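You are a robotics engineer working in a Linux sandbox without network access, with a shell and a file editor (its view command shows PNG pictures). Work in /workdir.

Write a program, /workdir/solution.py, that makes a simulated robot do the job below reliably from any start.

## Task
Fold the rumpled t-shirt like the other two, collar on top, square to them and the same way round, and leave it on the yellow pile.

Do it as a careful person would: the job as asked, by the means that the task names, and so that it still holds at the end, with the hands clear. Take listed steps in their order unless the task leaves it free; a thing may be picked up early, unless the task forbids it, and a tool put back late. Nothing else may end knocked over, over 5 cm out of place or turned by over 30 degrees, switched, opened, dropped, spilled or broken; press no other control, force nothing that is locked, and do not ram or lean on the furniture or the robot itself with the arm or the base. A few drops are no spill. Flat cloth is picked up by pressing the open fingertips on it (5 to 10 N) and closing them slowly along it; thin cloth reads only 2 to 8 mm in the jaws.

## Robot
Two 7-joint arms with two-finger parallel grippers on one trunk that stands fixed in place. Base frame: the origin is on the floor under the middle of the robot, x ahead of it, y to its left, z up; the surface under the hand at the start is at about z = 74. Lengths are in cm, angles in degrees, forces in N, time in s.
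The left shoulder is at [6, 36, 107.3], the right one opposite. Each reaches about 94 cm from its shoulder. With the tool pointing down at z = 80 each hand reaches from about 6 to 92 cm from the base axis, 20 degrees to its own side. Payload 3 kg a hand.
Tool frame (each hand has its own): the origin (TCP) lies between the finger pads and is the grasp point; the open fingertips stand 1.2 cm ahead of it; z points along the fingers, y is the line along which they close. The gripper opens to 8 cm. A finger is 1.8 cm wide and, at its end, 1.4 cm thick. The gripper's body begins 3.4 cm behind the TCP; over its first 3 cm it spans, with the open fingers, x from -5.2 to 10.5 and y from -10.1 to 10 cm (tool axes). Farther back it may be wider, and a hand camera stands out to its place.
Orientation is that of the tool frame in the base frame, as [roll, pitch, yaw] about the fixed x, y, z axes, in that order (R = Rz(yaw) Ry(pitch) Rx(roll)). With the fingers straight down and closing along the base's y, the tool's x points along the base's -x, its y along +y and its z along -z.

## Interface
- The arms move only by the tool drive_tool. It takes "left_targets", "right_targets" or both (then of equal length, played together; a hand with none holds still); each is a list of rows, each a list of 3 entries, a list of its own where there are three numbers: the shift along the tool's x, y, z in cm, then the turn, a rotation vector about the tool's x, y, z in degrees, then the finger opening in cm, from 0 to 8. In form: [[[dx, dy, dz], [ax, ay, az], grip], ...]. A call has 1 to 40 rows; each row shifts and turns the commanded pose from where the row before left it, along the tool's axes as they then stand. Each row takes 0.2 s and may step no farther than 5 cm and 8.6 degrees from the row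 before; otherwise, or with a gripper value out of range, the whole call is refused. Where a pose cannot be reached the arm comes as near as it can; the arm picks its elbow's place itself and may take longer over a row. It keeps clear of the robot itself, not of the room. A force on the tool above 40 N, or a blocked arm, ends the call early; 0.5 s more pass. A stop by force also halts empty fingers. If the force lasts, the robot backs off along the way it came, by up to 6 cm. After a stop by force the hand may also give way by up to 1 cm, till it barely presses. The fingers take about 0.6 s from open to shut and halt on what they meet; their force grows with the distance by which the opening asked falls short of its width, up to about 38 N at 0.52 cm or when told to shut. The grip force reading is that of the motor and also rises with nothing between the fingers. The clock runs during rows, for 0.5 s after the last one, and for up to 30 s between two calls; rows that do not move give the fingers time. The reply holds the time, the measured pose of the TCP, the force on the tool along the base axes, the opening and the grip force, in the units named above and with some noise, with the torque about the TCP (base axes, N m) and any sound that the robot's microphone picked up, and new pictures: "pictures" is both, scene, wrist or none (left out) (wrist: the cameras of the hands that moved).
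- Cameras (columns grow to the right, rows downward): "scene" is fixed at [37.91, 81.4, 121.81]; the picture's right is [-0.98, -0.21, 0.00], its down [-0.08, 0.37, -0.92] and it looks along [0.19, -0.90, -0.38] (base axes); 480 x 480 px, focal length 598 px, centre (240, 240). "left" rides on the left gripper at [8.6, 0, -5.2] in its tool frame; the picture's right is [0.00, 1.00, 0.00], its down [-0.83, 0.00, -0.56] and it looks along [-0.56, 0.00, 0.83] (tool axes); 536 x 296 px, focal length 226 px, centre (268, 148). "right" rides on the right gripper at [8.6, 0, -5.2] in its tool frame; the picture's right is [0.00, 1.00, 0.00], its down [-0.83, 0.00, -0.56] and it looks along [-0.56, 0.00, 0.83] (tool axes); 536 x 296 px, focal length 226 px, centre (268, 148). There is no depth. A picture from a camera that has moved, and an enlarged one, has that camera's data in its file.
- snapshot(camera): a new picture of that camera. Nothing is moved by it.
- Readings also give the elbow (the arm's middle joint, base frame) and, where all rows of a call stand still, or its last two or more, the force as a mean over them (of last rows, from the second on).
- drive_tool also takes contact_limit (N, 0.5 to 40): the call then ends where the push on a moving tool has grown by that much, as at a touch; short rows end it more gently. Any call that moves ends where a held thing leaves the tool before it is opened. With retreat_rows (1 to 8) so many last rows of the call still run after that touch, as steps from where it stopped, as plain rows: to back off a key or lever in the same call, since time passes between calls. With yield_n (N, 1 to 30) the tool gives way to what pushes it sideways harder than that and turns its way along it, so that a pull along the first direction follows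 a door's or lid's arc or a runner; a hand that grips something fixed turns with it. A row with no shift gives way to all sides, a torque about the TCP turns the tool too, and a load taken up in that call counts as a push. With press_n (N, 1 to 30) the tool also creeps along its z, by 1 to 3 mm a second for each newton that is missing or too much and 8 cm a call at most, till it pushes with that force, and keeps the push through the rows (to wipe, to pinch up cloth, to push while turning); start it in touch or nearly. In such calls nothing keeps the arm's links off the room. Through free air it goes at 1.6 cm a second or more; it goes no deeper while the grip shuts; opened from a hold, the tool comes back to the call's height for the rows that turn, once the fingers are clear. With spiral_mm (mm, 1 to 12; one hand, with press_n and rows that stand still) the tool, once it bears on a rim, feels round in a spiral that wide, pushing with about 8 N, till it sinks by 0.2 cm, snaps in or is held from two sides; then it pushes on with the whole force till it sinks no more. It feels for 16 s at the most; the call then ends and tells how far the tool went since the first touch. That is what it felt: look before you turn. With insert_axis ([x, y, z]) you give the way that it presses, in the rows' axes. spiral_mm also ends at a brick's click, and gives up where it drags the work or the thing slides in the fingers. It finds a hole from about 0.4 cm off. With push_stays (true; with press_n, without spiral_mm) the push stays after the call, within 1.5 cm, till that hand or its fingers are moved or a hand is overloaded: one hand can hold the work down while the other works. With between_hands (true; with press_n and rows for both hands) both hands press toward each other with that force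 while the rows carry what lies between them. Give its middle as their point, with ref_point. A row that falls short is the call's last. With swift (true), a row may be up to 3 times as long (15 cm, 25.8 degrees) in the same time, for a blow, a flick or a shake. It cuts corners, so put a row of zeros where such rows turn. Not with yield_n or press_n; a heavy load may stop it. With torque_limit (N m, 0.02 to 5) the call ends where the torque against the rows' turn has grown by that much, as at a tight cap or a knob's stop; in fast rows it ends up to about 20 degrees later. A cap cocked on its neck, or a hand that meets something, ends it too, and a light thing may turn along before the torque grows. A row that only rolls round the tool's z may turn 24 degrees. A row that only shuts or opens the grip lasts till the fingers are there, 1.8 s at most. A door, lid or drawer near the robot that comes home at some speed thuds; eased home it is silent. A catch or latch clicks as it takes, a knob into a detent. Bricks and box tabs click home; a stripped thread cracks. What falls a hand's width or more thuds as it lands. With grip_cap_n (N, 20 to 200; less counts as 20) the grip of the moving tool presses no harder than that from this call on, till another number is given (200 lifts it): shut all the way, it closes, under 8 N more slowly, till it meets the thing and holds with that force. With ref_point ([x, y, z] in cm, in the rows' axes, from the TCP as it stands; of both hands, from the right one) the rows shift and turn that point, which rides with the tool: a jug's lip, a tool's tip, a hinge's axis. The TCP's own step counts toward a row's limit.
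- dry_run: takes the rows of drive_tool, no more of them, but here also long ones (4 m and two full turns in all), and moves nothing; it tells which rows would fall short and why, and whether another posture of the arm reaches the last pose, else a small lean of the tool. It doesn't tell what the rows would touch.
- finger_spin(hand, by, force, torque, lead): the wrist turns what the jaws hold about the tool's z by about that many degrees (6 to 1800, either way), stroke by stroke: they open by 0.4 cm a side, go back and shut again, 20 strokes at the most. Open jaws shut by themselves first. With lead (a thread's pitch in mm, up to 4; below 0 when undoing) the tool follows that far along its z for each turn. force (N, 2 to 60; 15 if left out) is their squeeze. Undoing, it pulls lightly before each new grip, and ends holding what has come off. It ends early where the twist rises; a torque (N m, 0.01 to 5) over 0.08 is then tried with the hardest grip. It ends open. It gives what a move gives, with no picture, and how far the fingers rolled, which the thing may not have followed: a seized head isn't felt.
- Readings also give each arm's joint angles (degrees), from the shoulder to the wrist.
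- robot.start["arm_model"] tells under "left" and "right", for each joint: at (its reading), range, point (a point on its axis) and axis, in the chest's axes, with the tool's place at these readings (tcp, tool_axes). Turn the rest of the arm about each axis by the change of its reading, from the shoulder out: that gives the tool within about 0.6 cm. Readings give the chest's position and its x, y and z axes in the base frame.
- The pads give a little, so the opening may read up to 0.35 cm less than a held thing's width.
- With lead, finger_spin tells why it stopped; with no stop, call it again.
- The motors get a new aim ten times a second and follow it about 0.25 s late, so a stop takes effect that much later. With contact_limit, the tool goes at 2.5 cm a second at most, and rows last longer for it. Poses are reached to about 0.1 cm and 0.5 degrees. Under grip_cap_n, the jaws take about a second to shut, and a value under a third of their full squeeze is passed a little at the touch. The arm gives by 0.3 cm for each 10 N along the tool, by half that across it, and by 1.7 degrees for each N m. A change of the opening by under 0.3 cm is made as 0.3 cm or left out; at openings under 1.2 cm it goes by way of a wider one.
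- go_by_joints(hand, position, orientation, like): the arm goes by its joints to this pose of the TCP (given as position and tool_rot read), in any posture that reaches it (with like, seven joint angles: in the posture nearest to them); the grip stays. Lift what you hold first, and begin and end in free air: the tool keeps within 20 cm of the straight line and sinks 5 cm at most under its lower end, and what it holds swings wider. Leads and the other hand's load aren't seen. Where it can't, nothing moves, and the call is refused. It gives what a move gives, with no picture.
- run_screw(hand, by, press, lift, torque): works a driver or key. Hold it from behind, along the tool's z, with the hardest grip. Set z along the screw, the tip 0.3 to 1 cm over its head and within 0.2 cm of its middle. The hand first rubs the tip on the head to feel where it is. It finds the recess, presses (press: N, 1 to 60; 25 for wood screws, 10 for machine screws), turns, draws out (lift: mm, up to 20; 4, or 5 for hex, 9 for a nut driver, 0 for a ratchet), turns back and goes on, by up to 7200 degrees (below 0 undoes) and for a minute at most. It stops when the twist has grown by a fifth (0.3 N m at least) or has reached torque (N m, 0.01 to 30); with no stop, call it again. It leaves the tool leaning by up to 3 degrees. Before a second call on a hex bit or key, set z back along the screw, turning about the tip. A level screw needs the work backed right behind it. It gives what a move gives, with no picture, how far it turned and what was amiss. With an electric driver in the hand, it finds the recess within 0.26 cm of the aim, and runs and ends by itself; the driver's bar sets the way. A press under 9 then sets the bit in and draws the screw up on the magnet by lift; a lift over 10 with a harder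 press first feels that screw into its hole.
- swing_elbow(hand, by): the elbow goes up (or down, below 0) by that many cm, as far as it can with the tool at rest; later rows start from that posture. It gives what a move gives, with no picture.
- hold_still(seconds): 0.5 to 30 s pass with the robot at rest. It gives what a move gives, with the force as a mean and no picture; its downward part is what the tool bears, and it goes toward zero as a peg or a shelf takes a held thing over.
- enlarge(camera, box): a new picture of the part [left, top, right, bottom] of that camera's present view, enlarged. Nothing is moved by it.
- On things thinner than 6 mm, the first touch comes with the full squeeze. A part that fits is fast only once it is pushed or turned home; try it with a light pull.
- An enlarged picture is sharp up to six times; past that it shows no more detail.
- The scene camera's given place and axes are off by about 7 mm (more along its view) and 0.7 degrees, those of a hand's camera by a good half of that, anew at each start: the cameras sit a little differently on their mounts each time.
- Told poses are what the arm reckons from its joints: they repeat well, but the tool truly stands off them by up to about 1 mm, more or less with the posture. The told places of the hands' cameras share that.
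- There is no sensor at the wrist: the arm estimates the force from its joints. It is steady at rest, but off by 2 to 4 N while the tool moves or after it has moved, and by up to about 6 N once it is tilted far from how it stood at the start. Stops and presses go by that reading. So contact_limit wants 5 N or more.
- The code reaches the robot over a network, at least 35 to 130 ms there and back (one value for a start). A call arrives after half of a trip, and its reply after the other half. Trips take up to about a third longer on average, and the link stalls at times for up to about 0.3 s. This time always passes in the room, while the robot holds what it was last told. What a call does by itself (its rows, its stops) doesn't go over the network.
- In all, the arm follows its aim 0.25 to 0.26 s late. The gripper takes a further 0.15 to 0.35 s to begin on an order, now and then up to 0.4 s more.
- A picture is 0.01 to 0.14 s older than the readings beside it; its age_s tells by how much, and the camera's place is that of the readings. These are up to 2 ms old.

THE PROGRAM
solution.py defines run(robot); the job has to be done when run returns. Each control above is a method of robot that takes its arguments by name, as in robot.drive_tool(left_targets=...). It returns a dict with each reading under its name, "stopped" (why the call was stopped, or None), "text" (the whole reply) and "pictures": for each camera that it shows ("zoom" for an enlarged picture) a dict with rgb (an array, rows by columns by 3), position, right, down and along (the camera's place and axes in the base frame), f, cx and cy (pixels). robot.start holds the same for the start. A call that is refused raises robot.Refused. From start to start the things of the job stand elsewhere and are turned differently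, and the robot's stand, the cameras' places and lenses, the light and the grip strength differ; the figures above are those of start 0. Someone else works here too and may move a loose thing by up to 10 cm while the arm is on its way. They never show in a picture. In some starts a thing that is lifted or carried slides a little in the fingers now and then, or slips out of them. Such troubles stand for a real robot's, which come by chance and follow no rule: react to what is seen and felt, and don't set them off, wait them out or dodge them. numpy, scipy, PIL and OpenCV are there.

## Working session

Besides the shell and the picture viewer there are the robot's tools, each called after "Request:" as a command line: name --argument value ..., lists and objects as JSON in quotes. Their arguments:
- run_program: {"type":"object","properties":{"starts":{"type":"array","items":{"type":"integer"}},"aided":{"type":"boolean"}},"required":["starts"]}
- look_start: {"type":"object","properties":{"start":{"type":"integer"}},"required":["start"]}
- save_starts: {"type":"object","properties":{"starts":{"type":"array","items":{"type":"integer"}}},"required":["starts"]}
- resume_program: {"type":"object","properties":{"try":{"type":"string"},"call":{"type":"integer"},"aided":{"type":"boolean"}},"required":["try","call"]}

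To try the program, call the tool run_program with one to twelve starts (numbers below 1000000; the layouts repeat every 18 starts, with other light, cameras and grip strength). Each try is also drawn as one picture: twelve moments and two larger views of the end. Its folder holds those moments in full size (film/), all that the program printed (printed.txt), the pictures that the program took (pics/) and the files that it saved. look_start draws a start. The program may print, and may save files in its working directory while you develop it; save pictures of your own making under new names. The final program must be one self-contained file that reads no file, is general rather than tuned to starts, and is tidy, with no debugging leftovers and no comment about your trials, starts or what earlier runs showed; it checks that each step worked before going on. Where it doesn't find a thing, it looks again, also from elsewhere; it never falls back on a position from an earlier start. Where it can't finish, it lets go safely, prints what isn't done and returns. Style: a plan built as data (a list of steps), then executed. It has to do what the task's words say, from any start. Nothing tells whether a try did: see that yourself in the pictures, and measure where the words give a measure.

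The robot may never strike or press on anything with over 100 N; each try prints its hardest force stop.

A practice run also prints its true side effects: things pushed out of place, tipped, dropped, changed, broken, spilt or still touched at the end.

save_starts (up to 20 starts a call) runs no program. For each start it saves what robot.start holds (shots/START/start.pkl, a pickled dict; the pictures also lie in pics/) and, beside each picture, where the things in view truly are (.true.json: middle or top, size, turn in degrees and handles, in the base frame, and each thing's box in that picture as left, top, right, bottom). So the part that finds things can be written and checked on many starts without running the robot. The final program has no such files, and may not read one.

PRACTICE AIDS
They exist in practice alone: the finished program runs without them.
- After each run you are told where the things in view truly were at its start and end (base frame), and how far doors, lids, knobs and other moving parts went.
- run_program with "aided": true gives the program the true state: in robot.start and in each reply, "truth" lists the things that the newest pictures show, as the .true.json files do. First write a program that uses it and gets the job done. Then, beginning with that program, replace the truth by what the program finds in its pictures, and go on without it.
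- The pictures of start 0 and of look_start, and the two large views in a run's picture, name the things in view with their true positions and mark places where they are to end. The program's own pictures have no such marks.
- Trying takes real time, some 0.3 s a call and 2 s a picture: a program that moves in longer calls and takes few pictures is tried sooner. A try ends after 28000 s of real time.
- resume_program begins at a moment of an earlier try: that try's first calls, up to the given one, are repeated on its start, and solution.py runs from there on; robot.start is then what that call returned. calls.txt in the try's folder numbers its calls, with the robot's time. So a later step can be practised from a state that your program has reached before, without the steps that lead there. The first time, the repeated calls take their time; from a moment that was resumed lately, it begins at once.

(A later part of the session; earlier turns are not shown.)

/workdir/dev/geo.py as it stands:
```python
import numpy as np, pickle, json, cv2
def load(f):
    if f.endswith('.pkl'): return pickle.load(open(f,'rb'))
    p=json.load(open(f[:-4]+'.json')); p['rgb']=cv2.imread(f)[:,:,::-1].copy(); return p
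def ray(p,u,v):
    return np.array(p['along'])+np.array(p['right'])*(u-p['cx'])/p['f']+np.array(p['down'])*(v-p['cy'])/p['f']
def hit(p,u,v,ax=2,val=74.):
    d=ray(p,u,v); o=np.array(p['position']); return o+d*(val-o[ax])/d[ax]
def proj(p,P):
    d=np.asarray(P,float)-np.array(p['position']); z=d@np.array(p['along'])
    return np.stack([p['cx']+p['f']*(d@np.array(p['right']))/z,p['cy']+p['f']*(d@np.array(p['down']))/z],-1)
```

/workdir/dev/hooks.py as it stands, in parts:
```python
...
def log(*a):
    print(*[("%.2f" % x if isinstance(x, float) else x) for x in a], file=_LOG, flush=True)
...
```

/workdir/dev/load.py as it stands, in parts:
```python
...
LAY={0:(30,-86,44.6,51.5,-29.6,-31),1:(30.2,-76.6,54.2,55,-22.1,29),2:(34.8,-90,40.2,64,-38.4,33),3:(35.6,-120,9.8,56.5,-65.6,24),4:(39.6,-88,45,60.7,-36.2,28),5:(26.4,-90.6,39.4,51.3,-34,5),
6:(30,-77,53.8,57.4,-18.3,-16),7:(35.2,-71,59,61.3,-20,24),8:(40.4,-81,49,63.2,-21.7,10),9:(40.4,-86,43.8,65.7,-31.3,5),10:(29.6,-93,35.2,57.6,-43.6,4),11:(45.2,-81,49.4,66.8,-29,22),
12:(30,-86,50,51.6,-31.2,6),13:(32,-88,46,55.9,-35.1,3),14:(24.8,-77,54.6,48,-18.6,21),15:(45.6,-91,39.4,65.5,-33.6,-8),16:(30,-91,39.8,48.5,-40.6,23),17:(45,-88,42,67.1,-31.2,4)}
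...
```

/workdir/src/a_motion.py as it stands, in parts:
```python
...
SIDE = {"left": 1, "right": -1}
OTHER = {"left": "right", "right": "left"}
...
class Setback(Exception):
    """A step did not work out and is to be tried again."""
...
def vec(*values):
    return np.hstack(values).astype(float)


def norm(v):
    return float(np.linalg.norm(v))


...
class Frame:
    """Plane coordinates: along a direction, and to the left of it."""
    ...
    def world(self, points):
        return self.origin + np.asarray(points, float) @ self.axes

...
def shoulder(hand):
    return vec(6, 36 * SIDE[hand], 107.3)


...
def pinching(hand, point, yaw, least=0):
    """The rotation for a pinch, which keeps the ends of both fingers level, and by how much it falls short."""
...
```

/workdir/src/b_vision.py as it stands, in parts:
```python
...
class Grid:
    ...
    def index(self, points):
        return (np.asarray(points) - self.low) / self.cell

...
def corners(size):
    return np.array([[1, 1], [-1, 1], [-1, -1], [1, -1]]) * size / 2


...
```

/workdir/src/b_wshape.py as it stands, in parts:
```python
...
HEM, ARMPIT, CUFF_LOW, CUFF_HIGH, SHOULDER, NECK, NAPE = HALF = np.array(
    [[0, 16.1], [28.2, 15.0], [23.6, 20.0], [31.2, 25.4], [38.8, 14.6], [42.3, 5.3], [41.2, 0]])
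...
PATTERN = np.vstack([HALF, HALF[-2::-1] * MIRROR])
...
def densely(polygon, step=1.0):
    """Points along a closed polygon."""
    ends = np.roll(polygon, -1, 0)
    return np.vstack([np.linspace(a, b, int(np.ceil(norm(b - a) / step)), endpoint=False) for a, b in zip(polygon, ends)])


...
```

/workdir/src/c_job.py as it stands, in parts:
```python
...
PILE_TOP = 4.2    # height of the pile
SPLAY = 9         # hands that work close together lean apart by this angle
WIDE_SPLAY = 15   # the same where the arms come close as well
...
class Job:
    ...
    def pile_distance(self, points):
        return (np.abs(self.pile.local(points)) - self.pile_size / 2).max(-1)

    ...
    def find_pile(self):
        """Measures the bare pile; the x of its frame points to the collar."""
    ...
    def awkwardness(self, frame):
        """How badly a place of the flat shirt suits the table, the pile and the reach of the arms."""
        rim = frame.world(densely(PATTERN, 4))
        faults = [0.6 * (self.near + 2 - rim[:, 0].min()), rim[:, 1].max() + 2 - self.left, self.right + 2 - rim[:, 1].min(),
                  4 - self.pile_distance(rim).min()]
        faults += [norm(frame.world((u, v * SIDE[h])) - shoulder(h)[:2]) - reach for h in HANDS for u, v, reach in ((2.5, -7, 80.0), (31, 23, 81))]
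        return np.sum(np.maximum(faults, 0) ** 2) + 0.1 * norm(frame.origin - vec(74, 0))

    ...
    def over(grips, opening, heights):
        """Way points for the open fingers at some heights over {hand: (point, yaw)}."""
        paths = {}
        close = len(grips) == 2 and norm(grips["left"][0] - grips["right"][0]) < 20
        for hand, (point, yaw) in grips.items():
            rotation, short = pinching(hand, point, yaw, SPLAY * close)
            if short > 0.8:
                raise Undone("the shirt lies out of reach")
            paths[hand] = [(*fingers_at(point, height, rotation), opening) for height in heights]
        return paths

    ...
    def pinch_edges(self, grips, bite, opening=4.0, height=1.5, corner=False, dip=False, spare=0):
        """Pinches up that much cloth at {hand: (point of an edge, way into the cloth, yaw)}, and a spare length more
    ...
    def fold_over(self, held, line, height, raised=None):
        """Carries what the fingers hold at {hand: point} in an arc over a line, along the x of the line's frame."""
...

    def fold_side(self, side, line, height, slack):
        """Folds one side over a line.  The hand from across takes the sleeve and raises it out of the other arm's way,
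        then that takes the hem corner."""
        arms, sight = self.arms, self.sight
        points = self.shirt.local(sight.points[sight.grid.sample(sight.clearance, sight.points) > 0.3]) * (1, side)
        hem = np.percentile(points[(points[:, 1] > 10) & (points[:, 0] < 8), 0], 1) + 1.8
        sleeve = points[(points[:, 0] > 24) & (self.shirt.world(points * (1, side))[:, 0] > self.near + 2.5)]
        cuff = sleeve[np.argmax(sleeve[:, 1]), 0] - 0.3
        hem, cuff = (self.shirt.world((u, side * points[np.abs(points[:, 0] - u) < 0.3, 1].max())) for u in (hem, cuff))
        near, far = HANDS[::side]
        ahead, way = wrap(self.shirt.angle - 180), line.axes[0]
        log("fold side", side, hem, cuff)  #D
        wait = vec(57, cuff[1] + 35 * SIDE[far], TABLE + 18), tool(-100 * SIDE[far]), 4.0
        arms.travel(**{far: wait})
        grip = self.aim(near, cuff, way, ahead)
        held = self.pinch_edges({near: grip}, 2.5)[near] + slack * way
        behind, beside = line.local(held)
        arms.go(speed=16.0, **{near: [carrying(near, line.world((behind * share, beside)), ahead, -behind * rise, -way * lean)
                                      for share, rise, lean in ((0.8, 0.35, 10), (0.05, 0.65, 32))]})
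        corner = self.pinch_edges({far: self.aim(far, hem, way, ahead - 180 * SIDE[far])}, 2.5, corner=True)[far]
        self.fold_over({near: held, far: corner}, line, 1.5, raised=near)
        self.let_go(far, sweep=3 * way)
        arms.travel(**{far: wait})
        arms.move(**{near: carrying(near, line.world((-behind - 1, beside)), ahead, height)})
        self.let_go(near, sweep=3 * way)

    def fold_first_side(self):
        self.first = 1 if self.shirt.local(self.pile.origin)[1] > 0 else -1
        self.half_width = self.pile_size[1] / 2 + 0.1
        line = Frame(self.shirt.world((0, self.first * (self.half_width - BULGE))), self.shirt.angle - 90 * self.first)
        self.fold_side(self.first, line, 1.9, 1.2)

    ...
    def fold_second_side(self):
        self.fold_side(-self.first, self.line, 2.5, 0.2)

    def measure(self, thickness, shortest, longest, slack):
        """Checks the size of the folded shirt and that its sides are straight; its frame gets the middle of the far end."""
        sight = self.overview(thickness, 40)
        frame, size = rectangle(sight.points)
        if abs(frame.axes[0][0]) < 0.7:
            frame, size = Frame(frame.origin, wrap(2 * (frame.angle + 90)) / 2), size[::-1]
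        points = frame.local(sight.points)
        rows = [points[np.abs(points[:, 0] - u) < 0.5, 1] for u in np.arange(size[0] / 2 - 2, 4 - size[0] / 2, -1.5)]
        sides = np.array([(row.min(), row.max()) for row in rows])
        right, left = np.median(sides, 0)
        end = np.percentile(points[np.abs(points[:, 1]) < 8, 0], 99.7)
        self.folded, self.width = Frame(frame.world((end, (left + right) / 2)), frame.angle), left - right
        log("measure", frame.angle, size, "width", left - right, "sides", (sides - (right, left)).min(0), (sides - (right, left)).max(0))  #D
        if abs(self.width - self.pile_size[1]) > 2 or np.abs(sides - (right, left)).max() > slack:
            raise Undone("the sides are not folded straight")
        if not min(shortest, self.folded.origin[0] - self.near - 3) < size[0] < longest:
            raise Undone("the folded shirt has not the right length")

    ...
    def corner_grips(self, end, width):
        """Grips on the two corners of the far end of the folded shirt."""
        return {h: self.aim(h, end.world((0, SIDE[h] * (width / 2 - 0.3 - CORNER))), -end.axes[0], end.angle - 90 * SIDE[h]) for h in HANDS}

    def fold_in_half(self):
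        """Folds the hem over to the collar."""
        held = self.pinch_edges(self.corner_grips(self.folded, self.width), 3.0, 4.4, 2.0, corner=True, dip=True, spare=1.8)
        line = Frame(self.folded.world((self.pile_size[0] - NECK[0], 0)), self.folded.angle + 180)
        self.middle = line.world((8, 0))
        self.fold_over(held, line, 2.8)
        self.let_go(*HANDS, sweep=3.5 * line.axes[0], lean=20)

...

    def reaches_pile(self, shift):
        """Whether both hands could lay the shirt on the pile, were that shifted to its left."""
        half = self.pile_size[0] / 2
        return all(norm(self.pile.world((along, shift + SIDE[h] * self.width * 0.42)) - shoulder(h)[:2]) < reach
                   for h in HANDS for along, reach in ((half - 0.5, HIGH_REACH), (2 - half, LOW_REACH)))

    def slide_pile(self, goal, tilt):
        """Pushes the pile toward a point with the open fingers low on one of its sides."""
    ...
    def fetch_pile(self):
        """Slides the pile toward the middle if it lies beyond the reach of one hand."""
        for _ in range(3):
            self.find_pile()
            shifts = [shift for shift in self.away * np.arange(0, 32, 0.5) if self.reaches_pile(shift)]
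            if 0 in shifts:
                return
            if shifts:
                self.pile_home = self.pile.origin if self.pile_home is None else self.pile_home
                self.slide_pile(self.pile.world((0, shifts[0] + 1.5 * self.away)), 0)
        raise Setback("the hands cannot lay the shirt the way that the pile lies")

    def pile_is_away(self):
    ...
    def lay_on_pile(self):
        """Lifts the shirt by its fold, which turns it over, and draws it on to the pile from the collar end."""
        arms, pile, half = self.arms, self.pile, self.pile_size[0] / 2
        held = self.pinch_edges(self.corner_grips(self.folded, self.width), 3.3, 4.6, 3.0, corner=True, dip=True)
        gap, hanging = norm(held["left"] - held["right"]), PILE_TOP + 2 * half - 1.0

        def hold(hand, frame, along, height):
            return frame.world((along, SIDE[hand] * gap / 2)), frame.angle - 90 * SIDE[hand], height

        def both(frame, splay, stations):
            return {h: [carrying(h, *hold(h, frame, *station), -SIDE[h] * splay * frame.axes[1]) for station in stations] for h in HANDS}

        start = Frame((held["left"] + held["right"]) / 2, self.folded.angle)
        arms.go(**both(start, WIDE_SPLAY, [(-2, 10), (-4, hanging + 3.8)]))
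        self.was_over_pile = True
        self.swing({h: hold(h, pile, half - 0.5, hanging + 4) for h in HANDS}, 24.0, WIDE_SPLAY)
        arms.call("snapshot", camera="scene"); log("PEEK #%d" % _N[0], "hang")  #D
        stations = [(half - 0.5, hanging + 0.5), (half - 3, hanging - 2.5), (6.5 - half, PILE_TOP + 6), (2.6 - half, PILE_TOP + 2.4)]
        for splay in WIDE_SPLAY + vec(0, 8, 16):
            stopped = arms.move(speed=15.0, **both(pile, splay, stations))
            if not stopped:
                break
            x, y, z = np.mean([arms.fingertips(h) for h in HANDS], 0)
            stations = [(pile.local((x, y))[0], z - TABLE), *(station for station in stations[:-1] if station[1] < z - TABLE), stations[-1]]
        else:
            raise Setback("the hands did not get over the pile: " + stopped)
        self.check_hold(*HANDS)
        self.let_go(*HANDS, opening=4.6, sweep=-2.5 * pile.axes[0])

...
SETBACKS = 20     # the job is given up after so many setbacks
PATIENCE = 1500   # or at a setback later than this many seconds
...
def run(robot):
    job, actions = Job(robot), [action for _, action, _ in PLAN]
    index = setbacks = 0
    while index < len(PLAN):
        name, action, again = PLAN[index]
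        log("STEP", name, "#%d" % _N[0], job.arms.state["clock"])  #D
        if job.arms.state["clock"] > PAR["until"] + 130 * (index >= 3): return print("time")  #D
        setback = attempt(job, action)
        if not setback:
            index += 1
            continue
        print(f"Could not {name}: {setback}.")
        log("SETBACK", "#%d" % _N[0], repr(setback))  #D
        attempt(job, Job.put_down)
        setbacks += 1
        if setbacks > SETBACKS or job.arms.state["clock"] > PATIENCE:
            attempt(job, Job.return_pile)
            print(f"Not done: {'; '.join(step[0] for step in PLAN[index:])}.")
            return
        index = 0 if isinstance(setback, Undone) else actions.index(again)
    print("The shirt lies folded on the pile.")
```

```bash
cd /workdir; cat dev/hooks.py dev/build.sh dev/e21.py dev/load.py dev/mock.py dev/st.sh
```

```text
import time, pickle, traceback
np.set_printoptions(precision=1, suppress=True)
PAR = {}
_LOG = open("log.txt", "w"); _T0 = time.time(); _N = [0]
def log(*a):
    print(*[("%.2f" % x if isinstance(x, float) else x) for x in a], file=_LOG, flush=True)
def note(job, tag):
    L = job.arms.state
    log("  ", tag, "#%d" % _N[0], "t", L["clock"], *[f"{h[0]} {L[h+'_position']} Fz{L[h+'_force'][2]} w{L[h+'_grip_width']} g{L[h+'_finger_force']}" for h in HANDS])
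_call = Arms.call
def _logged(self, control, **k):
    r = _call(self, control, **k); _N[0] += 1
    ex = [l for l in r["text"].split("\n") if ("reach" in l or "stopped" in l or "left the" in l or "sound" in l) and "as much as was asked" not in l]
    if ex: log("   !!", "#%d" % _N[0], ex)
    tr = None
    for t in r.get("truth") or []:
        if "own_corners" in t and r["pictures"]:
            tr = t; log("   TRUE #%d" % _N[0], t["own_corners"], "neck", t["neck"], "open", t["lies_open"], "top", t["top_z"])
    for c, p in r["pictures"].items():
        pickle.dump({**p, "truth": r.get("truth"), "state": {k: v for k, v in self.state.items() if k.startswith(("left", "right", "clock"))}}, open("p%03d_%s.pkl" % (_N[0], c), "wb"))
    return r
Arms.call = _logged
def extra_look(job):
    for c in ("left", "right", "scene"): job.arms.call("snapshot", camera=c)
def save(job, name="job"):
    pickle.dump({k: (("F", v.origin, v.angle) if isinstance(v, Frame) else v) for k, v in job.__dict__.items() if k not in ("arms", "sight")}, open(name + ".pkl", "wb"))
def restore(job, path):
    job.sight = None
    job.__dict__.update({k: (Frame(*v[1:]) if isinstance(v, tuple) and isinstance(v[0], str) else v) for k, v in pickle.load(open(path, "rb")).items()})
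    return job
def true_shirt(job):
    for t in job.arms.state.get("truth") or []:
        if "own_corners" in t: return np.array(t["own_corners"])
import sys
def peek(job, tag, *hands):
    for h in hands:
        job.arms.call("snapshot", camera=h); log("GLIMPSE #%d" % _N[0], tag, h)
#!/bin/bash
cd /workdir; cat src/*.py dev/hooks.py "$@" > solution.py; python3 -m py_compile solution.py && date

_run = run
def run(robot):
    global SETBACKS
    SETBACKS = 8
    PAR.update(until=340)
    try:
        _run(robot)
    except Exception:
        log(traceback.format_exc())
import sys,glob,json,re,os,pickle
sys.path.insert(0,'/workdir/dev')
import geo
from PIL import Image
for _f in sorted(glob.glob('/workdir/src/*.py')): exec(compile(open(_f).read(),_f,'exec'))
np.set_printoptions(precision=1,suppress=True,linewidth=200)
def pics(run): return sorted(f for f in glob.glob(f'/workdir/runs/{run}/pics/*.png') if '/000_' not in f)
def V(f): return View(geo.load(f))
def up(im): return np.ascontiguousarray(np.clip(im,0,255).astype(np.uint8)[::-1,::-1])
def tile(ims,cols,out='/workdir/view/m.png'):
    h=max(i.shape[0] for i in ims); w=max(i.shape[1] for i in ims); rows=(len(ims)+cols-1)//cols
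    W=np.zeros((rows*(h+2),cols*(w+2),3),np.uint8)
    for k,i in enumerate(ims): W[k//cols*(h+2):k//cols*(h+2)+i.shape[0],k%cols*(w+2):k%cols*(w+2)+i.shape[1]]=i
    Image.fromarray(W).save(out)
def label(im,t):
    cv2.putText(im,str(t),(3,14),cv2.FONT_HERSHEY_SIMPLEX,.45,(255,0,0),1,cv2.LINE_AA); return im
def P(run,n=None):
    fs=sorted(glob.glob(f'/workdir/runs/{run}/p[0-9]*.pkl'))
    if n is None: return fs
    return pickle.load(open(fs[n] if n<0 else glob.glob(f'/workdir/runs/{run}/p{n:03d}_*.pkl')[0],'rb'))
def tshirt(p):
    for t in p.get('truth') or []:
        if 'own_corners' in t: return t
def topdown(p,centre=None,r=32,cell=.17,z=74.4,marks=True):
    t=tshirt(p)
    if centre is None: centre=vec(t['centre'][:2])
    g=Grid(centre-r,centre+r,cell); rgb,seen=View(p).rectify(g.xy,z); im=np.clip(rgb,0,255).astype(np.uint8)
    if t and marks:
        for q,c in zip(t['own_corners']+[t['neck']],[(255,0,0),(255,0,0),(0,0,255),(0,0,255),(0,160,0)]):
            i=g.index(vec(q[:2])); cv2.circle(im,(int(i[1]),int(i[0])),3,c,-1)
    return up(im)
def mkjob(run,n=None):
    j=Job.__new__(Job); f=sorted(glob.glob(f'/workdir/runs/{run}/job*.pkl')); f=f[0] if n is None else [g for g in f if g.endswith('%03d.pkl'%n)][0]
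    j.__dict__.update({k: (Frame(*v[1:]) if isinstance(v, tuple) and isinstance(v[0], str) else v) for k, v in pickle.load(open(f,'rb')).items()})
    if isinstance(j.pile,tuple): j.pile,j.pile_size=Frame(j.pile[0],wrap(2*bearing(j.pile[2]))/2),j.pile[1][::-1]
    return j
def canvas(p,c,r=32,cell=.17,z=74.4):
    G=Grid(c-r,c+r,cell); return G,np.clip(View(p).rectify(G.xy,z)[0],0,255).astype(np.uint8)
def dots(im,G,pts,col=(0,0,255),r=0):
    for q in G.index(np.array(pts).reshape(-1,2)): cv2.circle(im,(int(round(q[1])),int(round(q[0]))),r,col,-1)
# layout: near, right, left, pile x, y, collar direction
LAY={0:(30,-86,44.6,51.5,-29.6,-31),1:(30.2,-76.6,54.2,55,-22.1,29),2:(34.8,-90,40.2,64,-38.4,33),3:(35.6,-120,9.8,56.5,-65.6,24),4:(39.6,-88,45,60.7,-36.2,28),5:(26.4,-90.6,39.4,51.3,-34,5),
6:(30,-77,53.8,57.4,-18.3,-16),7:(35.2,-71,59,61.3,-20,24),8:(40.4,-81,49,63.2,-21.7,10),9:(40.4,-86,43.8,65.7,-31.3,5),10:(29.6,-93,35.2,57.6,-43.6,4),11:(45.2,-81,49.4,66.8,-29,22),
12:(30,-86,50,51.6,-31.2,6),13:(32,-88,46,55.9,-35.1,3),14:(24.8,-77,54.6,48,-18.6,21),15:(45.6,-91,39.4,65.5,-33.6,-8),16:(30,-91,39.8,48.5,-40.6,23),17:(45,-88,42,67.1,-31.2,4)}

_N=[0]; PAR={}; QUIET=[0]
def log(*a):
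    if not QUIET[0]: print(*[("%.2f" % x if isinstance(x, float) else x) for x in a])
# offline smoke test: ideal kinematics, painted scene.  usage: mock.py LAYOUT [parity]
exec(open('/workdir/dev/load.py').read())
def note(*a): pass
def peek(*a): pass
def save(*a): pass
PAR.update(until=999,lean=30,lean2=20)
L=LAY[int(sys.argv[1])]; parity=len(sys.argv)<3; QUIET[0]=int(os.environ.get('Q',0))
SC={}
def disc(c,r): return np.array([c+r*heading(a)*(1+.15*np.sin(a/20)) for a in range(0,360,15)])
def rect(f,u0,u1,w): return f.world([[u0,w],[u1,w],[u1,-w],[u0,-w]])
PILE=Frame(L[3:5],L[5]); SC['polys']=[disc(vec(L[0]+22,L[4]+38),11)]; SC['spots']=[]; SC['top']=[]
class Robot:
    class Refused(Exception): pass
    def __init__(s):
        s.p={'left':vec(59,31,107),'right':vec(61,-21,110)}; s.r={h:tool() for h in HANDS}; s.w={h:8. for h in HANDS}; s.t=0; s.start=s.reply(); s.worst=0
    def reply(s,stopped=None,pics={}):
        d={'clock':s.t,'stopped':stopped,'text':'','pictures':pics}
        for h in HANDS: d.update({h+'_position':list(s.p[h]),h+'_tool_rot':list(s.r[h].as_euler('xyz',degrees=True)),h+'_grip_width':max(s.w[h],.3),h+'_finger_force':30,h+'_force':[0,0,0],h+'_joint angles':[0]*7})
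        return d
    def drive_tool(s,left_targets=None,right_targets=None,swift=False,contact_limit=None,**k):
        T={h:t for h,t in zip(HANDS,(left_targets,right_targets)) if t}; s.t+=.5; over={}
        for i in range(len(next(iter(T.values())))):
            s.t+=.2
            for h in T:
                sh,tu,g=T[h][i]; m=3 if swift else 1
                assert norm(sh)<=5*m and norm(tu)<=8.6*m and 0<=g<=8,(sh,tu,g)
                s.p[h]=s.p[h]+s.r[h].apply(sh); s.r[h]=s.r[h]*Rotation.from_rotvec(tu,degrees=True); s.w[h]=g
                st=stretch(h,s.p[h],s.r[h]); yw=abs(yaw_of(h,s.p[h],s.r[h])-easy_yaw(h,s.p[h]))
                if st>72 or yw>160: over[h]=max(over.get(h,(0,)),(round(st,1),round(yw),tuple(s.p[h].round())))
                top=s.p[h]-s.r[h].apply([0,0,29])
                if top[2]>134 and top[0]>L[0]+38: over['shelf']=top
                if contact_limit==5 and s.p[h][2]<TABLE+1.7: s.p[h][2]=TABLE+1.7; return s.reply('touch')
            if norm(s.p['left']-s.p['right'])<12: over['near']=norm(s.p['left']-s.p['right'])
        if over: print('   OVER',[f.name for f in traceback.extract_stack()[3:-1]],over)
        return s.reply()
    def hold_still(s,seconds): s.t+=seconds; return s.reply()
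    def snapshot(s,camera):
        if camera=='scene': return s.reply()
        r=s.r[camera]; pic=dict(position=s.p[camera]+r.apply([8.6,0,-5.2]),right=r.apply([0,1,0]),down=r.apply([-.83,0,-.56]),along=r.apply([-.56,0,.83]),f=226,cx=268,cy=148,rgb=np.zeros((296,536,3)))
        v=View(pic); rays=np.dstack([(np.stack(np.meshgrid(np.arange(536),np.arange(296)),-1)-v.centre)/v.focal,np.ones((296,536))])@v.axes; G=Grid((-20,-150),(140,120),.15)
        def at(z): return v.origin[:2]+rays[...,:2]*((z-v.origin[2])/np.minimum(rays[...,2:],-1e-3))
        q=at(TABLE); im=np.where(((q[...,0]>L[0])&(q[...,1]>L[1])&(q[...,1]<L[2]))[...,None],200.,90.)*np.ones(3)
        for z,polys,col in ((.5,SC['polys'],(220,180,60)),(.5,SC['spots'],(230,230,230)),(2,[rect(PILE,-10.9,10.9,9.1)],(220,180,60)),(3.2,[rect(PILE,-10.9,10.9,9.1)],(220,180,60)),(6.5,SC['top'],(220,180,60))):
            if polys: a=G.sample(np.any([G.fill(p) for p in polys],0).astype(np.float32),at(TABLE+z))[...,None]; im=im*(1-a)+a*np.array(col)
        pic['rgb']=im.astype(np.uint8); return s.reply(pics={camera:pic})
import traceback
def wrapm(name,before=None,after=None):
    f=getattr(Job,name)
    def g(self,*a,**k):
        if before: before(self,*a,**k)
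        r=f(self,*a,**k)
        if after: after(self,*a,**k)
        return r
    setattr(Job,name,g)
    for i,s in enumerate(PLAN): PLAN[i]=tuple(g if x is f else x for x in s)
def hanging_length(*a): return 49.
def put(shape,face):
    SC['shape']=shape; SC['face']=face
    G=Grid((0,-100),(110,90),.2); SC['polys']=[G.outline(shape.layers(G.xy).max(0)>0)]
    SC['spots']=[disc(shape.frame.world(p),1) for p in ((22,2),(18,-3),(25,-4))] if face else []
def low(j,holder,margin): SC['polys']=[disc(vec(max(j.near+13,46),j.spot(17)+4*SIDE[holder]),7)]
def diag(j,*a):
    put(Shape(vec(min(j.near+36,78)-10.7,j.middle[1]-14,45.6,46,4.6)),False); SC['face0']=not parity
def laid(j,holds,turn):
    f=j.laying_frame(holds,turn); up=holds.up; ang=f.angle-bearing(up); face=SC.pop('face0',SC['face'])
    right=(holds.sideways[1]>0)==face     # left hand on the wearer's right
    mirror=-1 if turn else 1
    if up[0]: face=(right==(mirror>0))==(up[0]>0); o=f.world((0,0)) if up[0]>0 else f.world((42.3,0))
    else: ang=f.angle+90*holds.sideways[0]; o=f.world((25.4,0))
    put(Shape(vec(o,ang)),face)
def fold1(j): put(Shape(vec(SC['shape'].frame.origin,SC['shape'].frame.angle,180*(j.first>0),-9.1)),False)
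def fold2(j): SC['polys']=[rect(SC['shape'].frame,0,42,9.1)]
def half(j): SC['polys']=[rect(SC['shape'].frame,20.5,42.7,9.1)]
def onpile(j): SC['polys']=[]; SC['top']=[rect(PILE,-11,11,9.1)]
wrapm('take_lowest_point',low); wrapm('lay_out',None,diag); wrapm('lay',None,laid); wrapm('fold_first_side',None,fold1); wrapm('fold_second_side',None,fold2); wrapm('fold_in_half',None,half); wrapm('lay_on_pile',None,onpile)
def slid(j,goal,tilt):
    PILE.origin=vec(goal)
    if SC['top']: onpile(j)
wrapm('slide_pile',None,slid)
def top_height(*a): return 7
def find_collar(view,frame,h): return vec(4.1,0) if abs(wrap(frame.angle-PILE.angle))<90 else None
def collar_tips(view,frame): return np.array([[42,4.6],[42,-4.6]])
SETBACKS=1
R=Robot(); run(R); print('sim time %.0f'%R.t)
#!/bin/bash
# story of each start in a batch
for d in $(ls -d /workdir/runs/$1_start* | sort -V); do echo "== ${d##*/}"; grep -E "${2:-^(PAR|SETBACK|lay |flat\?|Traceback|first fold|measure|length|taut|SHOW.*end|.*Error)|!!}" $d/log.txt | grep -v "arm can: row 1'" | sed -E 's/array//g; s/np.float64//g; s/([0-9]\.[0-9])[0-9]+/\1/g; s/; the commanded pose is now the measured one//' | sed -E "s/\{'left'.*turn/ turn/; s/stopped in row/row/; s/ hand out of reach, approached as far as the arm can/ OOR/" | cut -c1-${W:-150}; done
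```

```bash
cd /workdir && cp -r src old/src_v8 && python3 - <<'EOF'
import re
p='src/c_job.py'; s=open(p).read()
def rep(a,b):
    global s
    assert s.count(a)==1,(s.count(a),a)
    s=s.replace(a,b)
# 2 in-line holds
rep('''        """Way points for the open fingers at some heights over {hand: (point, yaw)}."""
        paths = {}
        close = len(grips) == 2 and norm(grips["left"][0] - grips["right"][0]) < 20
        for hand, (point, yaw) in grips.items():
            rotation, short = pinching(hand, point, yaw, SPLAY * close)
''','''        """Way points for the open fingers at some heights over {hand: (point, yaw)}; a hand leans away from
        the other one if that is close, or ahead of it."""
        paths = {}
        for hand, (point, yaw) in grips.items():
            lean = 0
            if OTHER[hand] in grips:
                other = grips[OTHER[hand]][0] - point
                lean = WIDE_SPLAY if other[0] > 1.5 * abs(other[1]) else SPLAY * (norm(other) < 20)
            rotation, short = pinching(hand, point, yaw, lean)
''')
# 3 bench
rep('''        """How badly a place of the flat shirt suits the table, the pile and the reach of the arms."""''',
    '''        """How badly a place of the flat shirt suits the table, the pile, the room to draw it out and the reach of the arms."""''')
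rep('''                  4 - self.pile_distance(rim).min()]
        faults += [norm(frame.world((u, v * SIDE[h])) - shoulder(h)[:2]) - reach for h in HANDS for u, v, reach in ((2.5, -7, 80.0), (31, 23, 81))]''',
'''                  4 - self.pile_distance(rim).min(), 74 - frame.origin[0]]
        faults += [norm(frame.world((u, v * SIDE[h])) - shoulder(h)[:2]) - reach
                   for h in HANDS for u, v, reach in ((2.5, -7, 80.0), (31, 23, 82.5))]''')
rep('''held = self.pinch_edges({near: grip}, 2.5)[near] + slack * way''','''held = self.pinch_edges({near: grip}, 2.5, spare=1.5)[near] + slack * way''')
# 5 taper
rep('''    def fold_side(self, side, line, height, slack):
        """Folds one side over a line.  The hand from across takes the sleeve and raises it out of the other arm's way,
        then that takes the hem corner."""''','''    def fold_side(self, side, line, height, slack=0.2, taper=0.0):
        """Folds one side over a line.  The hand from across takes the sleeve and raises it out of the other arm's way,
        then that takes the hem corner.  The sleeve ends so much slack short of its place, the corner a taper beyond it."""''')
rep('''self.fold_over({near: held, far: corner}, line''','''self.fold_over({near: held, far: corner - taper * way}, line''')
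rep('''self.fold_side(self.first, line, 1.9, 1.2)''','''self.fold_side(self.first, line, 1.9, slack=1.2)''')
rep('''self.fold_side(-self.first, self.line, 2.5, 0.2)''','''self.fold_side(-self.first, self.line, 2.5, taper=1.2)''')
# 4 length
rep('''        end = np.percentile(points[np.abs(points[:, 1]) < 8, 0], 99.7)
        self.folded, self.width = Frame(frame.world((end, (left + right) / 2)), frame.angle), left - right
        log("measure", frame.angle, size, "width", left - right,''','''        start, end = np.percentile(points[np.abs(points[:, 1]) < 8, 0], [0.3, 99.7])
        self.folded, self.length, self.width = Frame(frame.world((end, (left + right) / 2)), frame.angle), end - start, left - right
        log("measure", frame.angle, size, "length", self.length, "width", left - right,''')
rep('''        """Folds the hem over to the collar."""
        held = self.pinch_edges(self.corner_grips(self.folded, self.width), 3.0, 4.4, 2.0, corner=True, dip=True, spare=1.8)
        line = Frame(self.folded.world((self.pile_size[0] - NECK[0], 0)), self.folded.angle + 180)
''','''        """Folds the hem over to the collar, on a line as far from that as the pile is long."""
        overhangs = self.folded.origin[0] - self.length < self.near + 0.9
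        length = max(self.length, NECK[0] + 0.6) if overhangs else self.length
        held = self.pinch_edges(self.corner_grips(self.folded, self.width), 3.0, 4.4, 2.0, corner=True, dip=True, spare=1.8)
        line = Frame(self.folded.world((self.pile_size[0] - length, 0)), self.folded.angle + 180)
''')
rep('''(2.6 - half, PILE_TOP + 2.4)''','''(2.8 - half, PILE_TOP + 2.4)''')
# 6 slide
rep('''    def reaches_pile(self, shift):
        """Whether both hands could lay the shirt on the pile, were that shifted to its left."""
        half = self.pile_size[0] / 2
        return all(norm(self.pile.world((along, shift + SIDE[h] * self.width * 0.42)) - shoulder(h)[:2]) < reach
                   for h''','''    def overreach(self, shift):
        """How far beyond its easy reach a hand has to go to lay the shirt on the pile, were that shifted to its left."""
        half = self.pile_size[0] / 2
        return max(norm(self.pile.world((along, shift + SIDE[h] * self.width * 0.42)) - shoulder(h)[:2]) - reach
                   for h''')
rep('''        """Slides the pile toward the middle if it lies beyond the reach of one hand."""
        for _ in range(3):
            self.find_pile()
            shifts = [shift for shift in self.away * np.arange(0, 32, 0.5) if self.reaches_pile(shift)]
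            if 0 in shifts:
                return
            if shifts:
                self.pile_home = self.pile.origin if self.pile_home is None else self.pile_home
                self.slide_pile(self.pile.world((0, shifts[0] + 1.5 * self.away)), 0)
        raise Setback("the hands cannot lay the shirt the way that the pile lies")
''','''        """Slides the pile toward the middle if it lies beyond the reach of one hand, but leaves the hands room beside the shirt."""
        fold = self.folded.world([(0, self.width / 2), (0, -self.width / 2)])
        for _ in range(3):
            self.find_pile()
            shifts = itertools.takewhile(lambda shift: self.pile_distance(fold - shift * self.pile.axes[1]).min() > 8.5,
                                         self.away * np.arange(0, 32, 0.5))
            shift = min(shifts, key=lambda shift: max(self.overreach(shift), -0.8), default=0)
            log("fetch", self.overreach(0), shift, self.overreach(shift), self.pile_distance(fold).min())  #D
            if self.overreach(0) < 0 or abs(shift) < 1.5:
                break
            self.pile_home = self.pile.origin if self.pile_home is None else self.pile_home
            self.slide_pile(self.pile.world((0, shift)), 0)
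        if self.overreach(0) > 4:
            raise Setback("the hands cannot lay the shirt the way that the pile lies")
''')
# 1 escalation
rep('''    index = setbacks = 0
''','''    index, failed = 0, []
''')
rep('''        setbacks += 1
        if setbacks > SETBACKS or job.arms.state["clock"] > PATIENCE:''','''        failed.append(index)
        if len(failed) > SETBACKS or job.arms.state["clock"] > PATIENCE:''')
rep('''        index = 0 if isinstance(setback, Undone) else actions.index(again)
''','''        index = 0 if isinstance(setback, Undone) or failed[-3:] == [index] * 3 else actions.index(again)
''')
open(p,'w').write(s)
EOF
for L in 14 6 15 17 11 9 3 10 2 0; do echo "== L$L"; python3 dev/mock.py $L 2>&1 | grep -E "survey|fetch|OVER|SETBACK|Could|sim time|lies folded|Error" | cut -c1-200; done
```

```text
== L14
survey 25.20 -76.70 54.30 [ 48.  -18.6] 21.04 [22.2 18.6] [46.4 19.6] bench [72.2 17. ]
fetch -22.58 0.00 -22.58 14.53
The shirt lies folded on the pile.
sim time 206
== L6
survey 30.00 -76.70 53.50 [ 57.4 -18.3] -15.95 [22.3 18.4] [51.4 19.9] bench [73.  16.7]
fetch -7.46 0.00 -7.46 14.47
The shirt lies folded on the pile.
sim time 171
== L15
survey 46.00 -90.70 39.10 [ 65.5 -33.6] -7.91 [22.3 18.4] [65.5  4.9] bench [84.   4.1]
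fetch 6.93 10.00 1.73 18.83
fetch 1.74 0.00 1.74 8.83
The shirt lies folded on the pile.
sim time 223
== L17
survey 44.80 -87.90 41.50 [ 67.  -31.3] 4.28 [22.5 18.5] [65.1  7.5] bench [82.8  3.8]
fetch 3.92 7.50 -1.12 17.24
fetch -1.03 0.00 -1.03 9.76
The shirt lies folded on the pile.
sim time 186
== L11
survey 45.20 -80.70 49.10 [ 66.8 -29. ] 22.17 [22.4 18.5] [65.5  9.7] bench [83.2  3.8]
fetch -1.73 0.00 -1.73 14.65
The shirt lies folded on the pile.
sim time 190
== L9
survey 40.40 -85.90 43.50 [ 65.6 -31.4] 4.97 [22.4 18.5] [61.3  6.6] bench [81.4  3.8]
fetch 2.76 5.50 -1.07 17.39
fetch -1.03 0.00 -1.03 11.90
The shirt lies folded on the pile.
sim time 206
== L3
survey 35.60 -97.10 9.50 [ 56.5 -65.6] 23.91 [22.1 18.5] [ 56.8 -27.5] bench [ 75.6 -16.2]
Could not fold one side in: the shirt lies out of reach.
SETBACK #0 Undone('the shirt lies out of reach')
survey 35.60 -97.10 9.50 [ 56.5 -65.6] 23.91 [22.1 18.5] [ 53.5 -16.4] bench [ 75.6 -16.2]
Could not fold one side in: the shirt lies out of reach.
SETBACK #0 Undone('the shirt lies out of reach')
sim time 169
== L10
survey 30.00 -92.70 34.70 [ 57.7 -43.6] 3.95 [22.3 18.5] [51.  -5.4] bench [74.   0.5]
fetch 5.85 9.00 -1.17 26.04
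fetch -1.20 0.00 -1.20 17.02
The shirt lies folded on the pile.
sim time 205
== L2
survey 35.20 -89.90 39.90 [ 64.  -38.4] 32.96 [22.2 18.4] [55.9 -0.4] bench [79.2  0.5]
fetch 0.57 1.50 -0.93 19.06
fetch -0.96 0.00 -0.96 17.55
The shirt lies folded on the pile.
sim time 196
== L0
survey 30.00 -85.90 44.30 [ 51.6 -29.6] -31.09 [22.1 18.5] [51.4  8.3] bench [75.  12.9]
fetch -1.35 0.00 -1.35 20.91
The shirt lies folded on the pile.
sim time 190
```

```bash
cd /workdir && grep -h "^survey" runs/037_*/log.txt | cut -c1-120 | sort | uniq | head -30; cat > dev/t13.py <<'EOF'
exec(open('/workdir/dev/load.py').read())
def awk(j,frame,sl,room,w):
    rim = frame.world(densely(PATTERN, 4))
    faults = [0.6 * (j.near + 2 - rim[:, 0].min()), rim[:, 1].max() + 2 - j.left, j.right + 2 - rim[:, 1].min(),
              4 - j.pile_distance(rim).min(), w*(room - frame.origin[0])]
    faults += [norm(frame.world((u, v * SIDE[h])) - shoulder(h)[:2]) - reach for h in HANDS for u, v, reach in ((2.5, -7, 80.0), (31, 23, sl))]
    return np.sum(np.maximum(faults, 0) ** 2) + 0.1 * norm(frame.origin - vec(74, 0))
for k,L in LAY.items():
    j=Job.__new__(Job); j.near,j.right,j.left=L[:3]; j.pile=Frame(L[3:5],L[5]); j.pile_size=vec(22.2,18.4)
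    edge = j.pile.world(corners(j.pile_size))[:, 1]; free=(edge.max(),j.left)
    out=[]
    for sl,room,w in ((81,0,1),(82.5,74,1),(81,74,1),(81.5,73.5,1.5)):
        b=min((Frame((x, y), 180) for x in np.arange(j.near + 33, j.near + 48,.5) for y in np.arange(*free,.5)), key=lambda f:awk(j,f,sl,room,w))
        r=max(norm(b.world((31,23*SIDE[h]))-shoulder(h)[:2]) for h in HANDS)
        out.append("%s r%.1f"%(b.origin,r))
    print(k,*out,sep=' | ')
EOF
python3 dev/t13.py; python3 dev/mock.py 3 | grep -E "fold side|edge shift|ready"
```

```text
survey 25.60 -77.50 53.90 [ 48.4 -19.2] 21.64 [22.4 18.7] [63.9 37.3] bench [68.6 15.4]
survey 25.60 -77.50 53.90 [ 48.4 -19.2] 21.80 [22.5 18.7] [47.8 17.2] bench [68.6 16.3]
survey 30.00 -95.10 34.30 [ 57.6 -43.4] 4.33 [22.  18.3] [67.3 16.1] bench [74.  -0.1]
survey 35.20 -81.10 48.70 [ 51.  -31.5] 7.47 [22.2 18.5] [71.  32.2] bench [79.2  7.2]
survey 35.20 -97.50 8.70 [ 56.9 -66.6] 27.32 [22.7 19. ] [66.6 -6.8] bench [ 75.2 -15.8]
survey 35.60 -89.10 39.10 [ 63.5 -37.9] 32.47 [21.6 18.2] [70.7 23.1] bench [79.6  0.3]
survey 35.60 -97.10 9.10 [ 56.2 -66.6] 26.97 [21.9 18.4] [66.  -6.8] bench [ 75.6 -15.1]
survey 35.60 -97.50 8.70 [ 57. -67.] 26.57 [22.3 18.7] [66.9 -7. ] bench [ 74.6 -16. ]
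survey 40.00 -86.70 43.10 [ 65.3 -31.9] 5.19 [22.  18.1] [74.5 32.6] bench [82.   5.2]
survey 40.00 -86.70 43.10 [ 65.3 -32.1] 7.77 [22.  18.1] [ 65.3 -32.1] bench [82.   4.3]
survey 45.20 -90.30 39.10 [ 66.5 -30.7] 3.88 [21.9 18.1] [77.1 22.6] bench [83.2  4.1]
survey 45.20 -90.70 39.10 [ 66.6 -31.1] 3.52 [22.  18.2] [75.4 22.6] bench [83.2  3.9]
survey 45.20 -90.70 39.10 [ 66.6 -31.2] 6.34 [22.  18.1] [ 66.6 -31.2] bench [83.2  3.1]
survey 45.60 -91.50 38.70 [ 65.6 -33.8] -7.12 [22.2 18.3] [55.1  0.7] bench [83.6  3.8]
survey 45.60 -91.50 38.70 [ 65.8 -33.8] -6.58 [22.3 18.3] [81.  20.6] bench [83.6  3.1]
survey 45.60 -91.50 39.10 [ 66.3 -33.5] -7.88 [22.3 18.4] [80.1 20.7] bench [83.6  4.1]
0 | [75.  12.5] r81.0 | [75.  12.5] r81.0 | [75.  12.5] r81.0 | [75.  12.5] r81.0
1 | [74.7 11.8] r80.2 | [74.7 11.8] r80.2 | [74.7 11.8] r80.2 | [74.7 11.8] r80.2
2 | [78.8 -0.1] r72.4 | [78.8 -0.1] r72.4 | [78.8 -0.1] r72.4 | [78.8 -0.1] r72.4
3 | [ 75.6 -15.2] r83.6 | [ 75.6 -15.7] r84.1 | [ 75.6 -15.2] r83.6 | [ 75.6 -15.2] r83.6
4 | [83.1  0.1] r75.0 | [83.1  0.1] r75.0 | [83.1  0.1] r75.0 | [83.1  0.1] r75.0
5 | [72.9  3.6] r72.2 | [74.4  4.1] r73.4 | [74.4  4.1] r73.4 | [73.9  4.1] r73.1
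6 | [70.5 15.1] r81.3 | [73.  16.1] r83.3 | [73.5 15.1] r82.6 | [73.  16.1] r83.3
7 | [77.2 11.9] r81.5 | [77.7 12.9] r82.6 | [77.2 11.9] r81.5 | [77.2 12.4] r82.0
8 | [79.4 11.3] r82.1 | [78.9 11.8] r82.3 | [79.4 11.3] r82.1 | [79.4 11.3] r82.1
9 | [81.9  3.8] r77.2 | [81.9  3.8] r77.2 | [81.9  3.8] r77.2 | [81.9  3.8] r77.2
10 | [74.1 -0.1] r69.8 | [74.1 -0.1] r69.8 | [74.1 -0.1] r69.8 | [74.1 -0.1] r69.8
11 | [83.7  3.7] r78.2 | [83.7  3.7] r78.2 | [83.7  3.7] r78.2 | [83.7  3.7] r78.2
12 | [74.5  6.6] r75.6 | [74.5  6.6] r75.6 | [74.5  6.6] r75.6 | [74.5  6.6] r75.6
13 | [76.5  3.2] r73.7 | [76.5  3.2] r73.7 | [76.5  3.2] r73.7 | [76.5  3.2] r73.7
14 | [68.3 16. ] r81.2 | [72.3 17. ] r83.8 | [72.3 16. ] r82.9 | [72.3 16.5] r83.3
15 | [84.1  3.6] r78.3 | [84.1  3.6] r78.3 | [84.1  3.6] r78.3 | [84.1  3.6] r78.3
16 | [74.   0.2] r69.8 | [74.   0.2] r69.8 | [74.   0.2] r69.8 | [74.   0.2] r69.8
17 | [83.5  3.8] r78.1 | [83.5  3.8] r78.1 | [83.5  3.8] r78.1 | [83.5  3.8] r78.1
edge shift [array([-0.1, -0. ]), array([-0.1, -0. ])] short -26.25
ready? [-0.1  0. ] 0.05 tips [ 4.6 -4.6] neck [] short [-0.15765604030090685, -9.002752688296844]
fold side 1 [ 73.8 -32.3] [ 44.9 -41.3]
edge shift [array([-0.2, -0.4])] short 1.42
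edge shift [array([-0.1, -0. ]), array([-0.1, -0. ])] short -26.25
ready? [-0.1  0. ] 0.05 tips [ 4.6 -4.6] neck [] short [-0.15765604030090685, -9.002752688296844]
fold side 1 [ 73.8 -32.3] [ 44.9 -41.3]
edge shift [array([-0.2, -0.4])] short 1.42
```

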